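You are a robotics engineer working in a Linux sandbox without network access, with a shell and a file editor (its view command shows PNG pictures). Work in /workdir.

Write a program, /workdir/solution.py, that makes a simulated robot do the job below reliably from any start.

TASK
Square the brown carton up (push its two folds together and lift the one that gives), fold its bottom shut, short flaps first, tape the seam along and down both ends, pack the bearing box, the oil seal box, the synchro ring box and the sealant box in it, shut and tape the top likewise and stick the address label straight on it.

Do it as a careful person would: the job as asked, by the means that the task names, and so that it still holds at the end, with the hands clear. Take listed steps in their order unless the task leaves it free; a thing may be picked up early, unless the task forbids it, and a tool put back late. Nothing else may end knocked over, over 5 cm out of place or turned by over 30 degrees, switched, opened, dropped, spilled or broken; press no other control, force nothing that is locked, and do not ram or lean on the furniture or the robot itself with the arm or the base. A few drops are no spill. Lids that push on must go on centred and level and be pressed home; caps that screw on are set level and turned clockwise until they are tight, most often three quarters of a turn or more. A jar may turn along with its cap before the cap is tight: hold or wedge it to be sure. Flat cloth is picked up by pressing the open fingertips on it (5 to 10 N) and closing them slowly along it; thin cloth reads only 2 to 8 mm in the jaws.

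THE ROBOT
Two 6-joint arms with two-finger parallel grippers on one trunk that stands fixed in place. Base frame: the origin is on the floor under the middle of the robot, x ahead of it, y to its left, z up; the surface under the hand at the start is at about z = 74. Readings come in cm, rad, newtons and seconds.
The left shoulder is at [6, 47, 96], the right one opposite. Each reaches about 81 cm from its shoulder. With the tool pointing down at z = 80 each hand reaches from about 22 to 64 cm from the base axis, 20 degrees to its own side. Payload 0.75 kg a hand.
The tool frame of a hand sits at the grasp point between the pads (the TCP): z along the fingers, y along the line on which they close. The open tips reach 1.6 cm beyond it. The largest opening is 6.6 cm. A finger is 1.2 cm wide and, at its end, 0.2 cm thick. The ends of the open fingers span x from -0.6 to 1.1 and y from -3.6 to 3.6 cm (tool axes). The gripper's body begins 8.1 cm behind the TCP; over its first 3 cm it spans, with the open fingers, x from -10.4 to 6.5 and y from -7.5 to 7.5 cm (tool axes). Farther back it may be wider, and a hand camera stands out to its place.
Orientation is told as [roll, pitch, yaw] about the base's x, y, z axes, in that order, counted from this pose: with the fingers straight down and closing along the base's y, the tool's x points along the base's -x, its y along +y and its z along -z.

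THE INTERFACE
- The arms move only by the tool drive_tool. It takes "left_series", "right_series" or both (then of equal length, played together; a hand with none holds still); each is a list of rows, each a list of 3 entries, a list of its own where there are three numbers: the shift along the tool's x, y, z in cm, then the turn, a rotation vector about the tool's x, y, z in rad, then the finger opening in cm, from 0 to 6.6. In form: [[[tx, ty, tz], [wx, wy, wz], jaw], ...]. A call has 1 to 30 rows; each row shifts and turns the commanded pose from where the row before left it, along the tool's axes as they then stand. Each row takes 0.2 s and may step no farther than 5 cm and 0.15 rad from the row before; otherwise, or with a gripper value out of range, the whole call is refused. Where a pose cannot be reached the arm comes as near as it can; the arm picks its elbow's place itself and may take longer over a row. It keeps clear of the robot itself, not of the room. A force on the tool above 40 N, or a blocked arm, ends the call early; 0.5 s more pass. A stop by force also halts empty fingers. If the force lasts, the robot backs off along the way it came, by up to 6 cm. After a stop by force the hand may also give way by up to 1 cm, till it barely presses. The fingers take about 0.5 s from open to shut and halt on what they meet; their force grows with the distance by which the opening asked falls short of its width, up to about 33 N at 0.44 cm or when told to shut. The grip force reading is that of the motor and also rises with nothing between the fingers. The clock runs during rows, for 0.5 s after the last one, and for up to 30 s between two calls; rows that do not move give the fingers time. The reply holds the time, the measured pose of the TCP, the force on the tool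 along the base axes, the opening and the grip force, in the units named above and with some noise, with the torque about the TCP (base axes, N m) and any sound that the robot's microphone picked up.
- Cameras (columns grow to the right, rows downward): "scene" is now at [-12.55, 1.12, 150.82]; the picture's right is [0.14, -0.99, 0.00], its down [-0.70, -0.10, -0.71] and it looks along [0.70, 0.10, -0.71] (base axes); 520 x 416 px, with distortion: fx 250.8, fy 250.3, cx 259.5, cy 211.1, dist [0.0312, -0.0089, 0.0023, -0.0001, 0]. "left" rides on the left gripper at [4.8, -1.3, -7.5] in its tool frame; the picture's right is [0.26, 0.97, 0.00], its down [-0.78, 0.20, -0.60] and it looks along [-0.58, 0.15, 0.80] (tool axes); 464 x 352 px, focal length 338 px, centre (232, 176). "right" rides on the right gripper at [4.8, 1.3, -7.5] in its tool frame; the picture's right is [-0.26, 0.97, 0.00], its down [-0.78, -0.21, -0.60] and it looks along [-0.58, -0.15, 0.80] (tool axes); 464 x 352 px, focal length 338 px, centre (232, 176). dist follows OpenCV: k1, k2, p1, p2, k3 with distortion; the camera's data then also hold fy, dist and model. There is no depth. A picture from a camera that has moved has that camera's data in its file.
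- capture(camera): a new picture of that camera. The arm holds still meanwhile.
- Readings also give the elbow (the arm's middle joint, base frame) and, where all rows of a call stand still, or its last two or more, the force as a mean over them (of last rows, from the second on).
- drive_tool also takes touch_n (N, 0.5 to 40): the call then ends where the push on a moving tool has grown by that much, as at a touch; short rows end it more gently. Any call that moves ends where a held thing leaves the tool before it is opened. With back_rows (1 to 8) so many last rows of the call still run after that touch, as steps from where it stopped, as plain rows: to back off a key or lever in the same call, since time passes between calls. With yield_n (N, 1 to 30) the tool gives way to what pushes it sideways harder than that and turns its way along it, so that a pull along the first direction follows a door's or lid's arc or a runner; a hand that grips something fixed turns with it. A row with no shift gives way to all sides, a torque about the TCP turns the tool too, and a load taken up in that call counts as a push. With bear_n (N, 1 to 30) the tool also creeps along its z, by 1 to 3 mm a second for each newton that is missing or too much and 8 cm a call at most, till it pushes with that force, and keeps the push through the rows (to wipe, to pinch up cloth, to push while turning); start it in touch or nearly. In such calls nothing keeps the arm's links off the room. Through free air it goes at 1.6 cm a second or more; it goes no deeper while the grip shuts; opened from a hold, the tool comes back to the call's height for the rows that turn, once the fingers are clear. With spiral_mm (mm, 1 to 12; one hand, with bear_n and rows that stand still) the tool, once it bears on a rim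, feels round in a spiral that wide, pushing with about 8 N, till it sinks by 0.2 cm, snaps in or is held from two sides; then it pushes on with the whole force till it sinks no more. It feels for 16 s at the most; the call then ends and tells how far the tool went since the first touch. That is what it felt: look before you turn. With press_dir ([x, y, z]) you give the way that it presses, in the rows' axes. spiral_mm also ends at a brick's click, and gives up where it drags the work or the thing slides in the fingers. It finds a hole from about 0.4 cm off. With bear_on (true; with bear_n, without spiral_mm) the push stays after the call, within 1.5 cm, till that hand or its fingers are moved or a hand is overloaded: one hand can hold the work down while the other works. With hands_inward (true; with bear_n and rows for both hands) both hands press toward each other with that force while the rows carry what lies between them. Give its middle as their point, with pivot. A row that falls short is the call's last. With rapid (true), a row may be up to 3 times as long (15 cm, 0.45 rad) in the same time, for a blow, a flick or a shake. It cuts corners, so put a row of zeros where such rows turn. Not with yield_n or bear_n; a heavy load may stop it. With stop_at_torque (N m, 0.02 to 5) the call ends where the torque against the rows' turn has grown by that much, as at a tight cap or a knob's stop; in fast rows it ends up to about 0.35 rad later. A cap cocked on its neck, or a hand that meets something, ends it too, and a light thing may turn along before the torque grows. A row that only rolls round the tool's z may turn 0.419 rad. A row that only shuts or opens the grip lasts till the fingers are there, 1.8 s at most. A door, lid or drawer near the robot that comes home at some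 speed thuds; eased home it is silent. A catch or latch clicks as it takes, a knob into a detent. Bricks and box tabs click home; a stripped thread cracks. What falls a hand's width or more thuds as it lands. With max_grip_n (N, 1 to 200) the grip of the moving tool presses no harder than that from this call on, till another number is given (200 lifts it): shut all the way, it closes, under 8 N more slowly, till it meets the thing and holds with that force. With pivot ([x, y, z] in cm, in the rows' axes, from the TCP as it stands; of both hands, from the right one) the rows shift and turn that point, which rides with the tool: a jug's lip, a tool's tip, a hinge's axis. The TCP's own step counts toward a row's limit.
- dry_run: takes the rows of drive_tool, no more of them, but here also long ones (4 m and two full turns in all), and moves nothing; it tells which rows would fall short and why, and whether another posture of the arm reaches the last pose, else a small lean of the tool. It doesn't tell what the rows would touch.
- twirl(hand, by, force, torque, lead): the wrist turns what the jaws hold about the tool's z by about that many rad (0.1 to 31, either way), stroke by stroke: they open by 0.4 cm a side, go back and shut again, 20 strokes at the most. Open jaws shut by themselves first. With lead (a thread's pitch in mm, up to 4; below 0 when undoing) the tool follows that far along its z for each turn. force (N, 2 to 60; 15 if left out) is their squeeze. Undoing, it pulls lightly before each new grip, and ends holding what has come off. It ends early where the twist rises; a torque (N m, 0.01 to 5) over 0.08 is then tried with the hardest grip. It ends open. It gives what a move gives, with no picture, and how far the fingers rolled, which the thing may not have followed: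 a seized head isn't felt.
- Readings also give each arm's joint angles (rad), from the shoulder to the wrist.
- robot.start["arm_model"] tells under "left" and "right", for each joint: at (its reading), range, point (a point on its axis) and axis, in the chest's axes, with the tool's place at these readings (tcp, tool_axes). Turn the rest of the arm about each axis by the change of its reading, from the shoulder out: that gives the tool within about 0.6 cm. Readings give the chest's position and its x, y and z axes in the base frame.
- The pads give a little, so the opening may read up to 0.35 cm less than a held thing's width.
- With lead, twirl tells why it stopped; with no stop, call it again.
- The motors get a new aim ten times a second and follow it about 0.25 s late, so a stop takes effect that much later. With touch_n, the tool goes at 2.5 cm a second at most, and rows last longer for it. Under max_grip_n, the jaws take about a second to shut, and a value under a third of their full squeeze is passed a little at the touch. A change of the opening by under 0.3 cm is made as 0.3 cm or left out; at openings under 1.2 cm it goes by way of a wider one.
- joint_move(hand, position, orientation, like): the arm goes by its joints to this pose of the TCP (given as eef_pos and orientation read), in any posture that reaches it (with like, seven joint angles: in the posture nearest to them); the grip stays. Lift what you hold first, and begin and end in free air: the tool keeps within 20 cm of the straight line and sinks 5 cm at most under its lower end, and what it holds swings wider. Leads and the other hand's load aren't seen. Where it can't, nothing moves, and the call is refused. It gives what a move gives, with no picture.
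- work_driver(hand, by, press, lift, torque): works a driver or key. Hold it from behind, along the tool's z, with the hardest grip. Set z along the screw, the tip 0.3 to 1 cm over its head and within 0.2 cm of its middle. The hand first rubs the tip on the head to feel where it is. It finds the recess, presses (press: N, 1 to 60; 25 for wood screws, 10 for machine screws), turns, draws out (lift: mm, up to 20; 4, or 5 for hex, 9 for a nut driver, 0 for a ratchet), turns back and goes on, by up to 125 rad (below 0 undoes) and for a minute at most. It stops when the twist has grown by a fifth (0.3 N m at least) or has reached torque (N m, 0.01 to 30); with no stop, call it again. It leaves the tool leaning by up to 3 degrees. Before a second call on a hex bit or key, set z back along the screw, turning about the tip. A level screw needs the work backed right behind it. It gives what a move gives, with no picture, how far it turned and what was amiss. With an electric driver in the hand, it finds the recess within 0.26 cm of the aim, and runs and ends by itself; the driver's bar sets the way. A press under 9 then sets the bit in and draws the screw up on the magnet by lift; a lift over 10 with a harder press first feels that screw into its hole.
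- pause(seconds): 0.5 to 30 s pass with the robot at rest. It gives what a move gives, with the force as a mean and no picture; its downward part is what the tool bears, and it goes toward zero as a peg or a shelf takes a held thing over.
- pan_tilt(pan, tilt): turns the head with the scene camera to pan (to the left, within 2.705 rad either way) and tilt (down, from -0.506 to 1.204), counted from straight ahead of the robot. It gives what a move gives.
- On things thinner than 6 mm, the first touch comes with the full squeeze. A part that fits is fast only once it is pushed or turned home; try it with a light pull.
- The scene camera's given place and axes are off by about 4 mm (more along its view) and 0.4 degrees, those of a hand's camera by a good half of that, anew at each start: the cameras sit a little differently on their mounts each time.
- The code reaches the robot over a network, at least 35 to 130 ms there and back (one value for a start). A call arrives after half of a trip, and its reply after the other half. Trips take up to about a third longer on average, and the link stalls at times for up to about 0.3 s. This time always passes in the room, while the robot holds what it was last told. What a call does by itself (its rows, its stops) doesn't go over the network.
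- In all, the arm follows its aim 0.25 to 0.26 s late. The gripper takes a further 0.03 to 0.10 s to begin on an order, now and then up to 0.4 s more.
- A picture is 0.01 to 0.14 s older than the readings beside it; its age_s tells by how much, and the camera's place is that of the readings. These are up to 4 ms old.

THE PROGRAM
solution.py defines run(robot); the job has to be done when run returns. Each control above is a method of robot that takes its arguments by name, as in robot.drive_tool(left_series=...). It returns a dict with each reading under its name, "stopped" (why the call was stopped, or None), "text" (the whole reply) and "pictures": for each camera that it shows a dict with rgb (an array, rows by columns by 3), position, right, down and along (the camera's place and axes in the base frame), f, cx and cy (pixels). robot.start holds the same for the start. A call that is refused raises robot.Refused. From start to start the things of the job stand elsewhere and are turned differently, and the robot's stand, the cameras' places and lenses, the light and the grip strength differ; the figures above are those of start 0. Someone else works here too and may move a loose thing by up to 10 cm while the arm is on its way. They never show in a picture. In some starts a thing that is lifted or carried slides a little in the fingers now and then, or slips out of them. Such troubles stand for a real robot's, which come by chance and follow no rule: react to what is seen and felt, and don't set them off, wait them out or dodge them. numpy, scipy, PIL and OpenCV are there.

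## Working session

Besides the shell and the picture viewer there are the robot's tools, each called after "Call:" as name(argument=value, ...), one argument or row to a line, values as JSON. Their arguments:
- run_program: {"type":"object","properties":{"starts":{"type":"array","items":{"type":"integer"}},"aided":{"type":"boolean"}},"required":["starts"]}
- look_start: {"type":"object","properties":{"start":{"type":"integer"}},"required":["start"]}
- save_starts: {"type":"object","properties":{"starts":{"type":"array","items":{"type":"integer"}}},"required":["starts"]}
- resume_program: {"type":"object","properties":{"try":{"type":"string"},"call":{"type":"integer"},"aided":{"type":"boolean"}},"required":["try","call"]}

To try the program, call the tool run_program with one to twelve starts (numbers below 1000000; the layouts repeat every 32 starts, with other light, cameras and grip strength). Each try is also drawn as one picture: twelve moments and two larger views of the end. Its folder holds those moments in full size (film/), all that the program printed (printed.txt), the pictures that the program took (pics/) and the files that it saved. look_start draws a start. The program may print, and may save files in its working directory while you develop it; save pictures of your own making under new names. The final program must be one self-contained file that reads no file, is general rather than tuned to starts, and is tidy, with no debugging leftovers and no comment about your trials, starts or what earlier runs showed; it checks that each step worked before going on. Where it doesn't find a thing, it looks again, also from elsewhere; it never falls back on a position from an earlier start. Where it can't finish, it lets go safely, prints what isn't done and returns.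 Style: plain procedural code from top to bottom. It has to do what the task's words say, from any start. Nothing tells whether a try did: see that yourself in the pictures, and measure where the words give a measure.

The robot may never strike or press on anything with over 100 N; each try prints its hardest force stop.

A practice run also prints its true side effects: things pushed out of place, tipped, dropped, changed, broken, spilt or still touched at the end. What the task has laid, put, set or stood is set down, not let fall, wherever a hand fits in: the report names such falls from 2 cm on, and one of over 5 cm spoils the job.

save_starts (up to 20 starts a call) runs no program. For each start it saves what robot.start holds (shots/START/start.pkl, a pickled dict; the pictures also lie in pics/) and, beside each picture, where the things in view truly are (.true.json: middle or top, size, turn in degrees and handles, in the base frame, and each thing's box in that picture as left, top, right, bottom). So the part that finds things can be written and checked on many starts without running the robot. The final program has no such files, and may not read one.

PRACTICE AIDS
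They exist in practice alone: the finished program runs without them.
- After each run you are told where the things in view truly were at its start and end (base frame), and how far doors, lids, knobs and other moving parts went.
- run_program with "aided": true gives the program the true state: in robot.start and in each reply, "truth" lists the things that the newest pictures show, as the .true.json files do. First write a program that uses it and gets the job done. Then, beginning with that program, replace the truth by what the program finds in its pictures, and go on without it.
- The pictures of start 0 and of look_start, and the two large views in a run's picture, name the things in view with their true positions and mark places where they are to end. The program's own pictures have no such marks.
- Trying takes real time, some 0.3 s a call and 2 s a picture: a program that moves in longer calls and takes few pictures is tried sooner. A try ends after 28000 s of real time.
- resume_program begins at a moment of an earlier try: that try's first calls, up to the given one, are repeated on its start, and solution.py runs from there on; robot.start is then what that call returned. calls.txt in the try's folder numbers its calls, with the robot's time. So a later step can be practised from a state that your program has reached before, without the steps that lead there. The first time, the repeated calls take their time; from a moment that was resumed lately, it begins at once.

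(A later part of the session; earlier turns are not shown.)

```bash
cd /workdir && ls && wc -l src/*.py
```

```text
dev
old
pics
runs
shots
solution.py
src
start0
  381 src/a_core.py
  353 src/b_see.py
  175 src/b_things.py
  161 src/c_open.py
  233 src/d_flaps.py
  166 src/e_tape.py
  138 src/f_pack.py
  115 src/g_label.py
   63 src/h_job.py
  101 src/z_dbg.py
 1886 total
```

```bash
cd /workdir && cat src/a_core.py && cat src/c_open.py
```

```text
"""Erect, tape, pack, close and label a carton with a two-armed robot. Lengths in cm, angles in rad."""
import cv2
import numpy as np
from scipy import ndimage, optimize
from scipy.spatial.transform import Rotation

TABLE = 74.0
UP = np.array([0.0, 0.0, 1.0])
HANDS = ('left', 'right')
SIDE = {'left': 1, 'right': -1}

# The arms
SHOULDER = {'left': np.array([6.0, 47.0, 96.0]), 'right': np.array([6.0, -47.0, 96.0])}
UPPER_ARM, FOREARM, WRIST_TO_TCP, ELBOW_KINK = 30.59, 30.0, 20.0, 0.196
TCP_TO_TIP = 1.6
OPEN = 6.6
POINTING_DOWN = np.diag([-1.0, 1.0, -1.0])
# Balls that cover a hand, in tool axes: x, y, z, radius
HAND_BALLS = np.array([[0, s * y, z, r] for s in (-1, 1) for y, z, r in
                       ((0.3, 0.6, 1.0), (3.3, 0.6, 1.0), (1.5, -2, 1.6), (4.0, -2, 1.6), (2, -5.5, 2.3),
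                        (4.8, -5.5, 2.3), (2, -10.3, 3.0), (5.4, -10.3, 3.0))]
                      + [[-8, 0, -11, 3.0], [-4.5, 0, -13.5, 3.0], [4.8, 0, -9, 2.2], [0, 0, -15, 3.8], [0, 0, -20, 3.8]])
# Edges of the left arm's foot on the robot's base, as x, y of both ends
BASE_TOP, BASE_COLOUR = 83.3, np.array([1.0, 1.0, 1.04])
ARM_FOOT = np.array([[2.5, 37.25, 9.5, 37.25], [10.75, 37.55, 15.35, 42.15], [1.5, 37.8, -2.1, 41.4],
                     [3.7, 41.25, 8.3, 41.25], [9.2, 41.5, 12.2, 44.5], [3.1, 41.8, 0.9, 44.0]])

# The carton, measured between its creases
LENGTH, WIDTH, HEIGHT, FLAP, CARD = 22.0, 15.0, 10.1, 7.5, 0.35

state = {}


class Failed(Exception):
    """A step can't be done; the message says which."""


class Again(Failed):
    """A step has not worked, but may when it is begun anew."""


def need(condition, trouble):
    if not condition:
        raise Again(trouble)


# ---------------------------------------------------------------- geometry

def vec(*values):
    return np.array(values, float)


def unit(v):
    return np.asarray(v, float) / np.linalg.norm(v)


def level(v):
    return np.asarray(v, float) * (1, 1, 0)


def heading(angle):
    return vec(np.cos(angle), np.sin(angle), 0)


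def bearing(v):
    return np.arctan2(v[1], v[0])


def wrap(angle, period=2 * np.pi):
    return (angle + period / 2) % period - period / 2


def turn(axis, angle):
    return Rotation.from_rotvec(unit(axis) * angle).as_matrix()


def rotvec(R):
    return Rotation.from_matrix(R).as_rotvec()


def frame(z, y):
    z = unit(z)
    y = unit(y - z * (y @ z))
    return np.stack([np.cross(y, z), y, z], 1)


def tilted(toward, tilt, roll=0.0):
    """Tool axes with the fingers tilted from straight down toward a level direction, closing level at roll 0."""
    return frame(-UP * np.cos(tilt) + toward * np.sin(tilt), np.cross(UP, toward)) @ turn(UP, roll)


def tip_at(point, R, *jaw):
    """The pose that has the middle of the fingertips at a point."""
    return (np.asarray(point, float) - TCP_TO_TIP * R[:, 2], R) + jaw


# ---------------------------------------------------------------- kinematics

def joints_for(hand, p, R, flip=False):
    """Waist, shoulder, elbow and three wrist angles for a pose."""
    wrist = p - WRIST_TO_TCP * R[:, 2] - SHOULDER[hand]
    bend = np.arccos(np.clip((wrist @ wrist - UPPER_ARM ** 2 - FOREARM ** 2) / (2 * UPPER_ARM * FOREARM), -1, 1))
    lean = (np.arctan2(np.hypot(*wrist[:2]), wrist[2])
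            - np.arctan2(FOREARM * np.sin(bend), UPPER_ARM + FOREARM * np.cos(bend)))
    M = (turn(UP, bearing(wrist)) @ turn((0, 1, 0), lean + bend)).T @ R
    twist, pitch, roll = np.arctan2(M[1, 2], M[0, 2]), np.arccos(np.clip(M[2, 2], -1, 1)), np.arctan2(M[2, 1], -M[2, 0])
    if flip:
        twist, pitch, roll = wrap(twist + np.pi), -pitch, wrap(roll + np.pi)
    return vec(bearing(wrist), lean - ELBOW_KINK, bend + ELBOW_KINK, twist, pitch, roll)


def slack(hand, p, R, flip=False):
    """How far a pose is inside the joint ranges; below 0 it is out of reach."""
    q = joints_for(hand, p, R, flip)
    return min(1.2 - q[1], q[2] - 0.55, 3.0 - q[2], 3.05 - abs(q[3]), 2.15 - q[4], q[4] + 1.8, 3.05 - abs(q[5]))


def arm_at(hand, q):
    """TCP, tool axes and the forearm's direction for rows of joint angles."""
    q = np.atleast_2d(q)
    upper = Rotation.from_euler('ZY', np.stack([q[:, 0], q[:, 1] + ELBOW_KINK], 1)).as_matrix()
    fore = Rotation.from_euler('ZY', np.stack([q[:, 0], q[:, 1] + q[:, 2]], 1)).as_matrix()
    R = fore @ Rotation.from_euler('ZYZ', q[:, 3:]).as_matrix()
    p = SHOULDER[hand] + UPPER_ARM * upper[:, :, 2] + FOREARM * fore[:, :, 2] + WRIST_TO_TCP * R[:, :, 2]
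    return p, R, fore[:, :, 2]


def arm_balls(hand, q):
    """Centres (rows by balls by 3) and radii of balls that cover the hand and forearm."""
    p, R, fore = arm_at(hand, q)
    centres = p[:, None] + np.einsum('nij,kj->nki', R, HAND_BALLS[:, :3])
    forearm = centres[:, -1:] - fore[:, None] * vec(6, 12, 18, 24, 30)[:, None]
    return np.concatenate([centres, forearm], 1), np.r_[HAND_BALLS[:, 3], [3.6] * 5]


def plan_distance(points, *names):
    """How far points are from the nearest of some obstacles, seen from above."""
    return np.min([np.linalg.norm(np.maximum(np.abs(level(points - middle) @ axes) - np.asarray(size) / 2, 0), axis=-1)
                   for middle, axes, size in map(state['obstacles'].get, names)], 0)


def clearance(hand, q):
    """For rows of joint angles, the least distance to the furniture, the things and the other arm."""
    centres, radii = arm_balls(hand, q)
    nearest = np.full(len(centres), 99.0)
    for middle, axes, size in state['obstacles'].values():
        outside = np.abs((centres - middle) @ axes) - np.asarray(size) / 2
        distance = np.linalg.norm(np.maximum(outside, 0), axis=2) + np.minimum(outside.max(2), 0)
        nearest = np.minimum(nearest, (distance - radii).min(1))
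    others, other_radii = arm_balls(other(hand), joints(other(hand)))
    between = np.linalg.norm(centres[:, :, None] - others[0], axis=3) - radii[:, None] - other_radii
    return np.minimum(nearest, between.min((1, 2)))


# ---------------------------------------------------------------- readings

def other(hand):
    return 'left' if hand == 'right' else 'right'


def measured(hand):
    reply = state['reply']
    return (np.array(reply[hand + '_eef_pos'], float),
            Rotation.from_euler('xyz', reply[hand + '_orientation']).as_matrix() @ POINTING_DOWN)


def tip(hand):
    p, R = measured(hand)
    return p + TCP_TO_TIP * R[:, 2]


def gap(hand):
    return state['reply'][hand + '_finger_gap']


def joints(hand):
    q = state['reply'][hand + '_joint angles']
    sign = -SIDE[hand]
    return vec(sign * q[0], q[1], q[3], sign * q[4], q[5], sign * q[6])


# ---------------------------------------------------------------- motion
# For each hand, 'goal' is the pose wanted, 'trim' the shift and turn added to it against sag and
# friction, and 'aim' the pose that the robot was last told.

def begin(robot):
    state.update(robot=robot, reply=robot.start, goal={}, aim={}, trim={}, jaw={h: OPEN for h in HANDS})
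    state.update({'camera error': np.zeros(6), 'white balance': {camera: 1.0 for camera in HANDS + ('scene',)}})
    state['obstacles'] = {'table': (vec(60, 0, TABLE - 10), np.eye(3), (200, 300, 20)),
                          'robot base': (vec(-2.2, 0, 73.3), np.eye(3), (40, 120, 20)),
                          'leaflet and wall': (vec(92, 0, 90), np.eye(3), (40, 300, 32))}
    for hand in HANDS:
        restart(hand, measured(hand))


def restart(hand, pose):
    state['goal'][hand] = state['aim'][hand] = pose
    state['trim'][hand] = np.zeros(6)


def drive(paths, **options):
    """Play rows of (position, axes, opening) for one hand or both; returns why the robot stopped, if it did."""
    for first in range(0, max(map(len, paths.values())), 30):
        series = {}
        for hand, path in paths.items():
            rows = []
            for p1, R1, jaw in path[first:first + 30]:
                p, R = state['aim'][hand]
                rows.append([(R.T @ (p1 - p)).tolist(), rotvec(R.T @ R1).tolist(), float(jaw)])
                state['aim'][hand] = (p1, R1)
            series[hand + '_series'] = rows
        reply = state['reply'] = state['robot'].drive_tool(**series, **options)
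        if reply['stopped'] or 'out of reach' in reply['text']:
            for hand in paths:
                restart(hand, measured(hand))
            if reply['stopped']:
                keep_pressing([hand for hand in HANDS if hand not in paths])
            return reply['stopped'] or 'out of reach'
    return None


def keep_pressing(hands):
    """A stop lets both arms go slack; give a hand that had no part in it its push back."""
    for hand in hands:
        (p, R), (p_now, R_now) = state['aim'][hand], measured(hand)
        step = [(R_now.T @ (p - p_now) / 4).tolist(), [0.0] * 3, float(state['jaw'][hand])]
        state['aim'][hand] = (p, R_now)
        state['reply'] = state['robot'].drive_tool(**{hand + '_series': [step] * 4})
        if state['reply']['stopped']:
            for either in HANDS:
                restart(either, measured(either))


def move(speed=12.0, spin=0.6, **arguments):
    """Straight moves: left= and right= take a pose (position, axes[, opening]) or a list of them."""
    routes = {h: arguments.pop(h) for h in HANDS if h in arguments}
    routes = {h: [route] if isinstance(route, tuple) else route for h, route in routes.items()}
    last = {h: state['aim'][h] for h in routes}
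    paths = {h: [] for h in routes}
    for i in range(max(map(len, routes.values()))):
        steps = {}
        for hand, route in routes.items():
            p, R, *jaw = route[min(i, len(route) - 1)]
            state['goal'][hand], trim = (p, R), state['trim'][hand]
            state['jaw'][hand] = jaw[0] if jaw else state['jaw'][hand]
            R = Rotation.from_rotvec(trim[3:]).as_matrix() @ R
            steps[hand] = (p + trim[:3] - last[hand][0], rotvec(last[hand][1].T @ R))
        seconds = max(max(np.linalg.norm(d) / speed, np.linalg.norm(w) / spin) for d, w in steps.values())
        count = max(1, int(np.ceil(seconds / 0.2)))
        for hand, (d, w) in steps.items():
            p, R = last[hand][:2]
            paths[hand] += [(p + d * k / count, R @ Rotation.from_rotvec(w * k / count).as_matrix(), state['jaw'][hand])
                            for k in range(1, count + 1)]
            last[hand] = paths[hand][-1]
    return drive(paths, **arguments)


def correct(hand, pressing=(), gain=0.8):
    """Add what the hand misses its goal by to its trim, except along the directions in which it presses."""
    (p, R), (p_now, R_now) = state['goal'][hand], measured(hand)
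    miss = p - p_now
    for direction in pressing:
        miss = miss - direction * (miss @ direction)
    limit = np.repeat([6.5, 0.15], 3)
    state['trim'][hand] = np.clip(state['trim'][hand] + gain * np.r_[miss, rotvec(R @ R_now.T)], -limit, limit)


def steer(hand, poses, speed=8.0, pressing=()):
    """Go through the poses one call at a time, correcting after each. Joint friction alone can stop a call, so
    a stopped one is tried once more."""
    for pose in poses:
        stopped = move(speed, **{hand: pose}) and move(speed / 2, **{hand: pose})
        if stopped:
            return stopped
        correct(hand, pressing)
    return None


def bear_down(hand, pose):
    """Keep the push that the hand exerts, and add to it till the hand is down at the pose."""
    state['trim'][hand][:3] = state['aim'][hand][0] - pose[0]
    for _ in range(4):
        move(5, **{hand: pose})
        if measured(hand)[0][2] < pose[0][2] + 0.15:
            break
        correct(hand, gain=1.0)


def shifted(hand, by, *jaw):
    p, R = state['goal'][hand]
    return (p + by, R) + jaw


def set_jaw(hand, opening, **options):
    state['jaw'][hand] = opening
    return drive({hand: [state['aim'][hand] + (opening,)] * 4}, **options)


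def joint_move(hand, q):
    """Go to joint angles along a straight line in joint space, in halves where the robot refuses the whole."""
    p, R, _ = arm_at(hand, q)
    sign = -SIDE[hand]
    like = [float(a) for a in (sign * q[0], q[1], 0.0, q[2], sign * q[3], q[4], sign * q[5])]
    try:
        state['reply'] = state['robot'].joint_move(
            hand=hand, position=p[0].tolist(), like=like,
            orientation=Rotation.from_matrix(R[0] @ POINTING_DOWN).as_euler('xyz').tolist())
    except state['robot'].Refused as refusal:
        if np.abs(q - joints(hand)).max() < 0.4:
            raise Failed('the %s arm has no way on: %s' % (hand, refusal))
        joint_move(hand, (q + joints(hand)) / 2)
        joint_move(hand, q)
        return
    restart(hand, measured(hand) if state['reply']['stopped'] else (p[0], R[0]))
    if state['reply']['stopped']:
        keep_pressing([other(hand)])


def raised(hand, q, lift):
    """Joint angles with the tool higher up, and drawn toward the shoulder as far as that takes."""
    p, R, _ = arm_at(hand, q)
    wrist = p[0] - WRIST_TO_TCP * R[0][:, 2] + lift * UP - SHOULDER[hand]
    wrist[:2] *= min(1.0, np.sqrt(max(57.0 ** 2 - wrist[2] ** 2, 400)) / np.hypot(*wrist[:2]))
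    lifted = joints_for(hand, SHOULDER[hand] + wrist + WRIST_TO_TCP * R[0][:, 2], R[0], q[4] < 0)
    if np.abs(lifted[3:] - q[3:]).max() > 1.2 or lifted[4] > 2.1 or np.abs(lifted[3:]).max() > 3.05:
        lifted[3:] = q[3:]
    return lifted


def travel(hand, pose, flip=False):
    """Go from free air to a pose in free air, lifting the way as far as it takes to pass clear of everything."""
    if slack(hand, *pose[:2], flip) < -0.1:
        raise Failed('the %s arm does not reach %s' % (hand, np.round(pose[0])))
    start, end = joints(hand), joints_for(hand, *pose[:2], flip)
    along = np.linspace(0, 1, 24)[:, None]
    at_start, at_end = clearance(hand, start)[0], clearance(hand, end)[0]
    best = None
    for first, second in sorted(((a, b) for a in range(0, 36, 7) for b in range(0, 36, 7)), key=sum):
        stops = [start] + [raised(hand, q, lift) for q, lift in ((start, first), (end, second)) if lift] + [end]
        q = np.concatenate([a + (b - a) * along for a, b in zip(stops, stops[1:])])
        wanted = np.minimum(4.0, np.minimum(at_start - 0.5 + 6 * np.abs(q - start).max(1),
                                            at_end - 0.5 + 6 * np.abs(q - end).max(1)))
        spare = (clearance(hand, q) - wanted).min()
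        if best is None or spare > best[0]:
            best = (spare, stops)
        if spare >= 0:
            break
    for q in best[1][1:]:
        joint_move(hand, q)
    if len(pose) > 2 and pose[2] != state['jaw'][hand]:
        set_jaw(hand, pose[2])


def park(hand):
    """Put a hand up at its own side, out of the way and out of the scene camera's view of the work."""
    place = vec(30, 50 * SIDE[hand], 108)
    if np.linalg.norm(measured(hand)[0] - place) > 5:
        travel(hand, (place, tilted(heading(0), 0.5)))


def viewing(hand, eye, target):
    """The most comfortable pose that has a hand's camera at one point, looking at another."""
    place, along = vec(4.8, -1.3 * SIDE[hand], -7.5), vec(-0.58, 0.15 * SIDE[hand], 0.8)
    mount = frame(along, vec(0, 1, 0))
    axes = [frame(target - eye, vec(0.6, 0.8, 0)) @ turn(UP, spin) @ mount.T for spin in np.arange(0, 6.2, 0.3)]
    return max(((eye - R @ place, R) for R in axes),
               key=lambda pose: min(slack(hand, *pose), 0.05 * clearance(hand, joints_for(hand, *pose))[0]))


def feel_table(hand, pose, heights=(3.0, 1.5)):
    """Lower a hand to a pose that rests on the table; returns how much higher it reads there than expected."""
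    p, R = pose[:2]
    steer(hand, [(p + z * UP, R) for z in heights])
    sunk = []
    for z in np.arange(heights[-1] - 0.7, -3.0, -0.5):
        height = measured(hand)[0][2]
        stopped = move(5, **{hand: (p + z * UP, R)})
        sunk.append(height - measured(hand)[0][2])
        if stopped or sunk[-1] < 0.1 and (max(sunk) > 0.25 or len(sunk) > 2):
            break
    return measured(hand)[0][2] - p[2]


# ---------------------------------------------------------------- squaring the carton up
# The tube lies on a long wall. A is the fold at its left end, u points from A along that wall, and the
# short walls stand at the wall angle; the other fold, C, is the upper right corner.

HOOK = 5.0
NEIGHBOURS = ('board', 'feeder', 'gun', 'handle')


def tube_pose(aside=0.0):
    """A point of fold A, so far aside from its middle; also u and the wall angle."""
    carton = state['carton']
    u, angle = heading(carton['yaw']), np.radians(carton['walls'])
    return carton['place'] - (LENGTH + WIDTH * np.cos(angle)) / 2 * u + aside * np.cross(UP, u), u, angle


def tube_corner(A, u, angle):
    return A + (LENGTH + WIDTH * np.cos(angle)) * u + (CARD + WIDTH * np.sin(angle)) * UP


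def expect_tube(shift, degrees):
    A, u, _ = tube_pose()
    expect_carton(place=level(A + tube_corner(A, u, np.radians(degrees))) / 2 + shift * u + TABLE * UP, walls=degrees)


def backstop(point, u, tilt=0.33):
    """The left hand, shut, with the front edge of its tips over a point; it leans aside where its reach needs that."""
    poses = [tip_at(point - 0.6 * u, turn(u, -lean) @ tilted(u, tilt + lean / 5), 0.0) for lean in np.arange(0, 0.5, 0.05)]
    return next((pose for pose in poses if slack('left', *pose[:2]) > 0.05), poses[-1])


def hook(point, u, tilt=0.3, finger=1):
    """The right hand, open along the tube, with its outer (1) or inner (-1) fingertip at a point."""
    R = frame(-UP * np.cos(tilt) - u * np.sin(tilt), -u)
    return tip_at(point + finger * HOOK / 2 * R[:, 1], R, HOOK)


def best_room():
    """The shift of the flat carton, and the line to push along, that leave both hands most room at the folds."""
    A, u, _ = tube_pose()
    v, span = np.cross(UP, u), LENGTH + WIDTH
    shifts = np.array([(x, y, 0) for x in np.arange(-12, 12.1, 0.5) for y in np.arange(-14, 14.1, 0.5)])
    rim = shifts[:, None] + [A + a * span * u + b * 12.6 * v for a in np.linspace(0, 1, 9) for b in np.linspace(-1, 1, 7)]
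    ways = []
    for aside in (0.0, -3.5, 3.5):
        fold = A + shifts + aside * v
        room = np.min([plan_distance(rim, *NEIGHBOURS).min(1) + 0.5, rim[..., 0].min(1) - 19, 70 - rim[..., 0].max(1),
                       rim[..., 0].mean(1) - 35, 67.5 - np.linalg.norm(level(fold - SHOULDER['left']), axis=1),
                       plan_distance(fold - 2 * u, *NEIGHBOURS), plan_distance(fold + (span + 5) * u, 'gun', 'handle')], 0)
        merit = np.minimum(room, 2.0) - 0.03 * np.linalg.norm(shifts, axis=1) - 0.4 * shifts.any(1) - 0.03 * abs(aside)
        ways.append((merit.max(), aside, merit.argmax()))
    #D print('room', [(round(w[0], 1), w[1], shifts[w[2]][:2]) for w in ways])
    return shifts[max(ways)[2]], max(ways)[1]


def make_room():
    """Slide the flat carton, with the right fingertips on it, to where it is best opened; returns the line to push along."""
    for _ in range(3):
        shift, aside = best_room()
        if np.linalg.norm(shift) < 1.1:
            break
        A, u, _ = tube_pose()
        p, R = tip_at(A + 18.5 * u + 1.2 * UP, frame(-UP, -u))
        p, R = max(((p, turn(UP, angle) @ R) for angle in (0, np.pi / 2, -np.pi / 2)), key=lambda pose: slack('right', *pose))
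        travel('right', (p + 6 * UP, R, HOOK))
        p = p + feel_table('right', (p, R)) * UP
        move(4, right=(p + shift * (1 + 1.2 / np.linalg.norm(shift)) - 0.8 * UP, R))
        #D brief('dragged by %s' % shift, 'right'); rep('', 'right')
        restart('right', measured('right'))
        move(right=shifted('right', 8 * UP))
        expect_carton(place=state['carton']['place'] + shift)
        see_carton(HANDS)
    return aside


def squeeze(A, C, u, tilt, height):
    """Push the folds together, with the edge of each fingertip as high as its crease, and lift the right fold."""
    outer_tip = lambda: tip('right') - HOOK / 2 * measured('right')[1][:, 1]
    move(6, left=backstop(A - 0.7 * UP, u, tilt), right=hook(C + 2.4 * u + (height + 2.2) * UP, u))
    out, up = 1.0, height + 0.9
    for _ in range(6):
        move(4, right=hook(C + out * u + up * UP, u))
        miss = (outer_tip() - C)[2] - height
        #D print('   approach', (outer_tip() - C) @ u, miss)
        if miss < 0.1:
            break
        out, up = out - 0.1, up - min(miss, 0.6)
    move(3, right=hook(C - 0.8 * u + up * UP, u))
    #D print('   touch', ((outer_tip() - C) @ u).round(2), ((outer_tip() - C)[2] - height).round(2), 'true', true_line())
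    move(4, right=hook(C - 3.5 * u + up * UP, u))
    for lift in (1.0, 2.5, 4.5):
        stopped = move(3, right=hook(C + ((outer_tip() - C) @ u - 5.0) * u + (up + lift) * UP, u))
        #D brief('  lift %.1f span %.2f FL %s FR %s' % (lift, np.linalg.norm(outer_tip() - tip('left')), force('left').round(), force('right').round()))
        if stopped:
            break


def pry():
    aside = make_room()
    A, u, angle = tube_pose(aside)
    C = level(tube_corner(A, u, angle)) + TABLE * UP
    travel('left', backstop(A - 0.9 * u + 6 * UP, u))
    travel('right', hook(C + 1.5 * u + 6 * UP, u))
    confirm_carton()
    C = C + feel_table('right', hook(C + 1.5 * u, u)) * UP
    A = A - 0.6 * u + feel_table('left', backstop(A - 0.9 * u, u)) * UP
    #D print('table', A[2], C[2])
    for tilt, height in ((0.33, 0.85), (0.33, 0.65), (0.43, 0.85), (0.43, 0.65), (0.25, 0.8), (0.52, 0.8), (0.33, 1.0), (0.33, 0.5)):
        print('TRIAL', tilt, height)
        squeeze(A, C, u, tilt, height)
        move(6, right=[hook(C - 2.5 * u + 1.5 * UP, u), hook(C + 2 * u + 1.5 * UP, u)])
        see_carton()
        C = level(tube_corner(*tube_pose(aside))) + C[2] * UP
    raise Failed('end')


def raise_tube():
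    """Swing the walls past upright, the left hand backing fold A and shoving the tube clear of the board."""
    A, u, _ = tube_pose()
    shove = max(s for s in np.arange(0, 13.0)
                if s == 0 or slack('left', *tip_at(A + (s + 2.4) * u, tilted(u, 0.45))) > 0.03)
    #D print('shove', shove)
    for degrees, squeeze, share in ((25, 4.5, 0), (40, 3, 0), (50, 1.5, 0.3), (55, 1, 0.7), (62, 0.5, 1), (76, 0.5, 1),
                                    (90, 0.5, 1), (100, 0.5, 1)):
        angle, fold = np.radians(degrees), A + shove * share * u
        high = np.clip((degrees - 40) / 15, 0, 1)
        on_wall = fold + 2.5 * high * (np.cos(angle) * u + np.sin(angle) * UP) + 0.6 * u
        move(6, left=backstop(on_wall, u, np.interp(degrees, (40, 55, 76), (0.33, 0.55, 0.85))),
             right=hook(tube_corner(fold, u, angle) - squeeze * u - 0.4 * UP, u))
        correct('right', [u], 0.5)
        correct('left', [] if high else [UP], 0.5)
        #D brief('raise %.0f' % degrees, *HANDS)
    expect_tube(A + shove * u, u, 110)
    see_carton(walls=(20, 135))
    need(state['carton']['walls'] > 90, 'the carton does not rise')


def crease_tube():
    """Press the tube over to its stop, so that it springs back square."""
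    A, u, angle = tube_pose()
    on_top = lambda a, depth, tilt=0.1: hook(tube_corner(A, u, a) - (HOOK + 0.3) * u + (CARD - depth) * UP, u, tilt, -1)
    move(4, right=on_top(angle + 0.1, 0.8, 0.2))
    #D brief('pressed', *HANDS)
    move(8, left=[shifted('left', up * UP - back * u) for up, back in ((3.5, 4), (15, 16), (24, 24))])
    move(6, right=[on_top(a, 0.8) for a in np.linspace(angle + 0.1, np.radians(142), 5)[1:]])
    #D brief('over', *HANDS)
    move(6, right=[on_top(a, d) for a, d in zip(np.radians([130, 120, 110, 100, 92]), (0.8, 0.6, 0.3, 0, -0.5))])
    move(8, right=shifted('right', 7 * UP))
    #D brief('free')
    expect_tube(A + 3 * u, u, 86)


def square_up():
    see_carton(HANDS, walls=(2, 110))
    need(state['carton']['walls'] < 12, 'the carton stands askew')
    pry()
    raise_tube()
    crease_tube()
    see_carton(HANDS, walls=(20, 110))
    need(state['carton']['walls'] > 70, 'the carton springs back')
```

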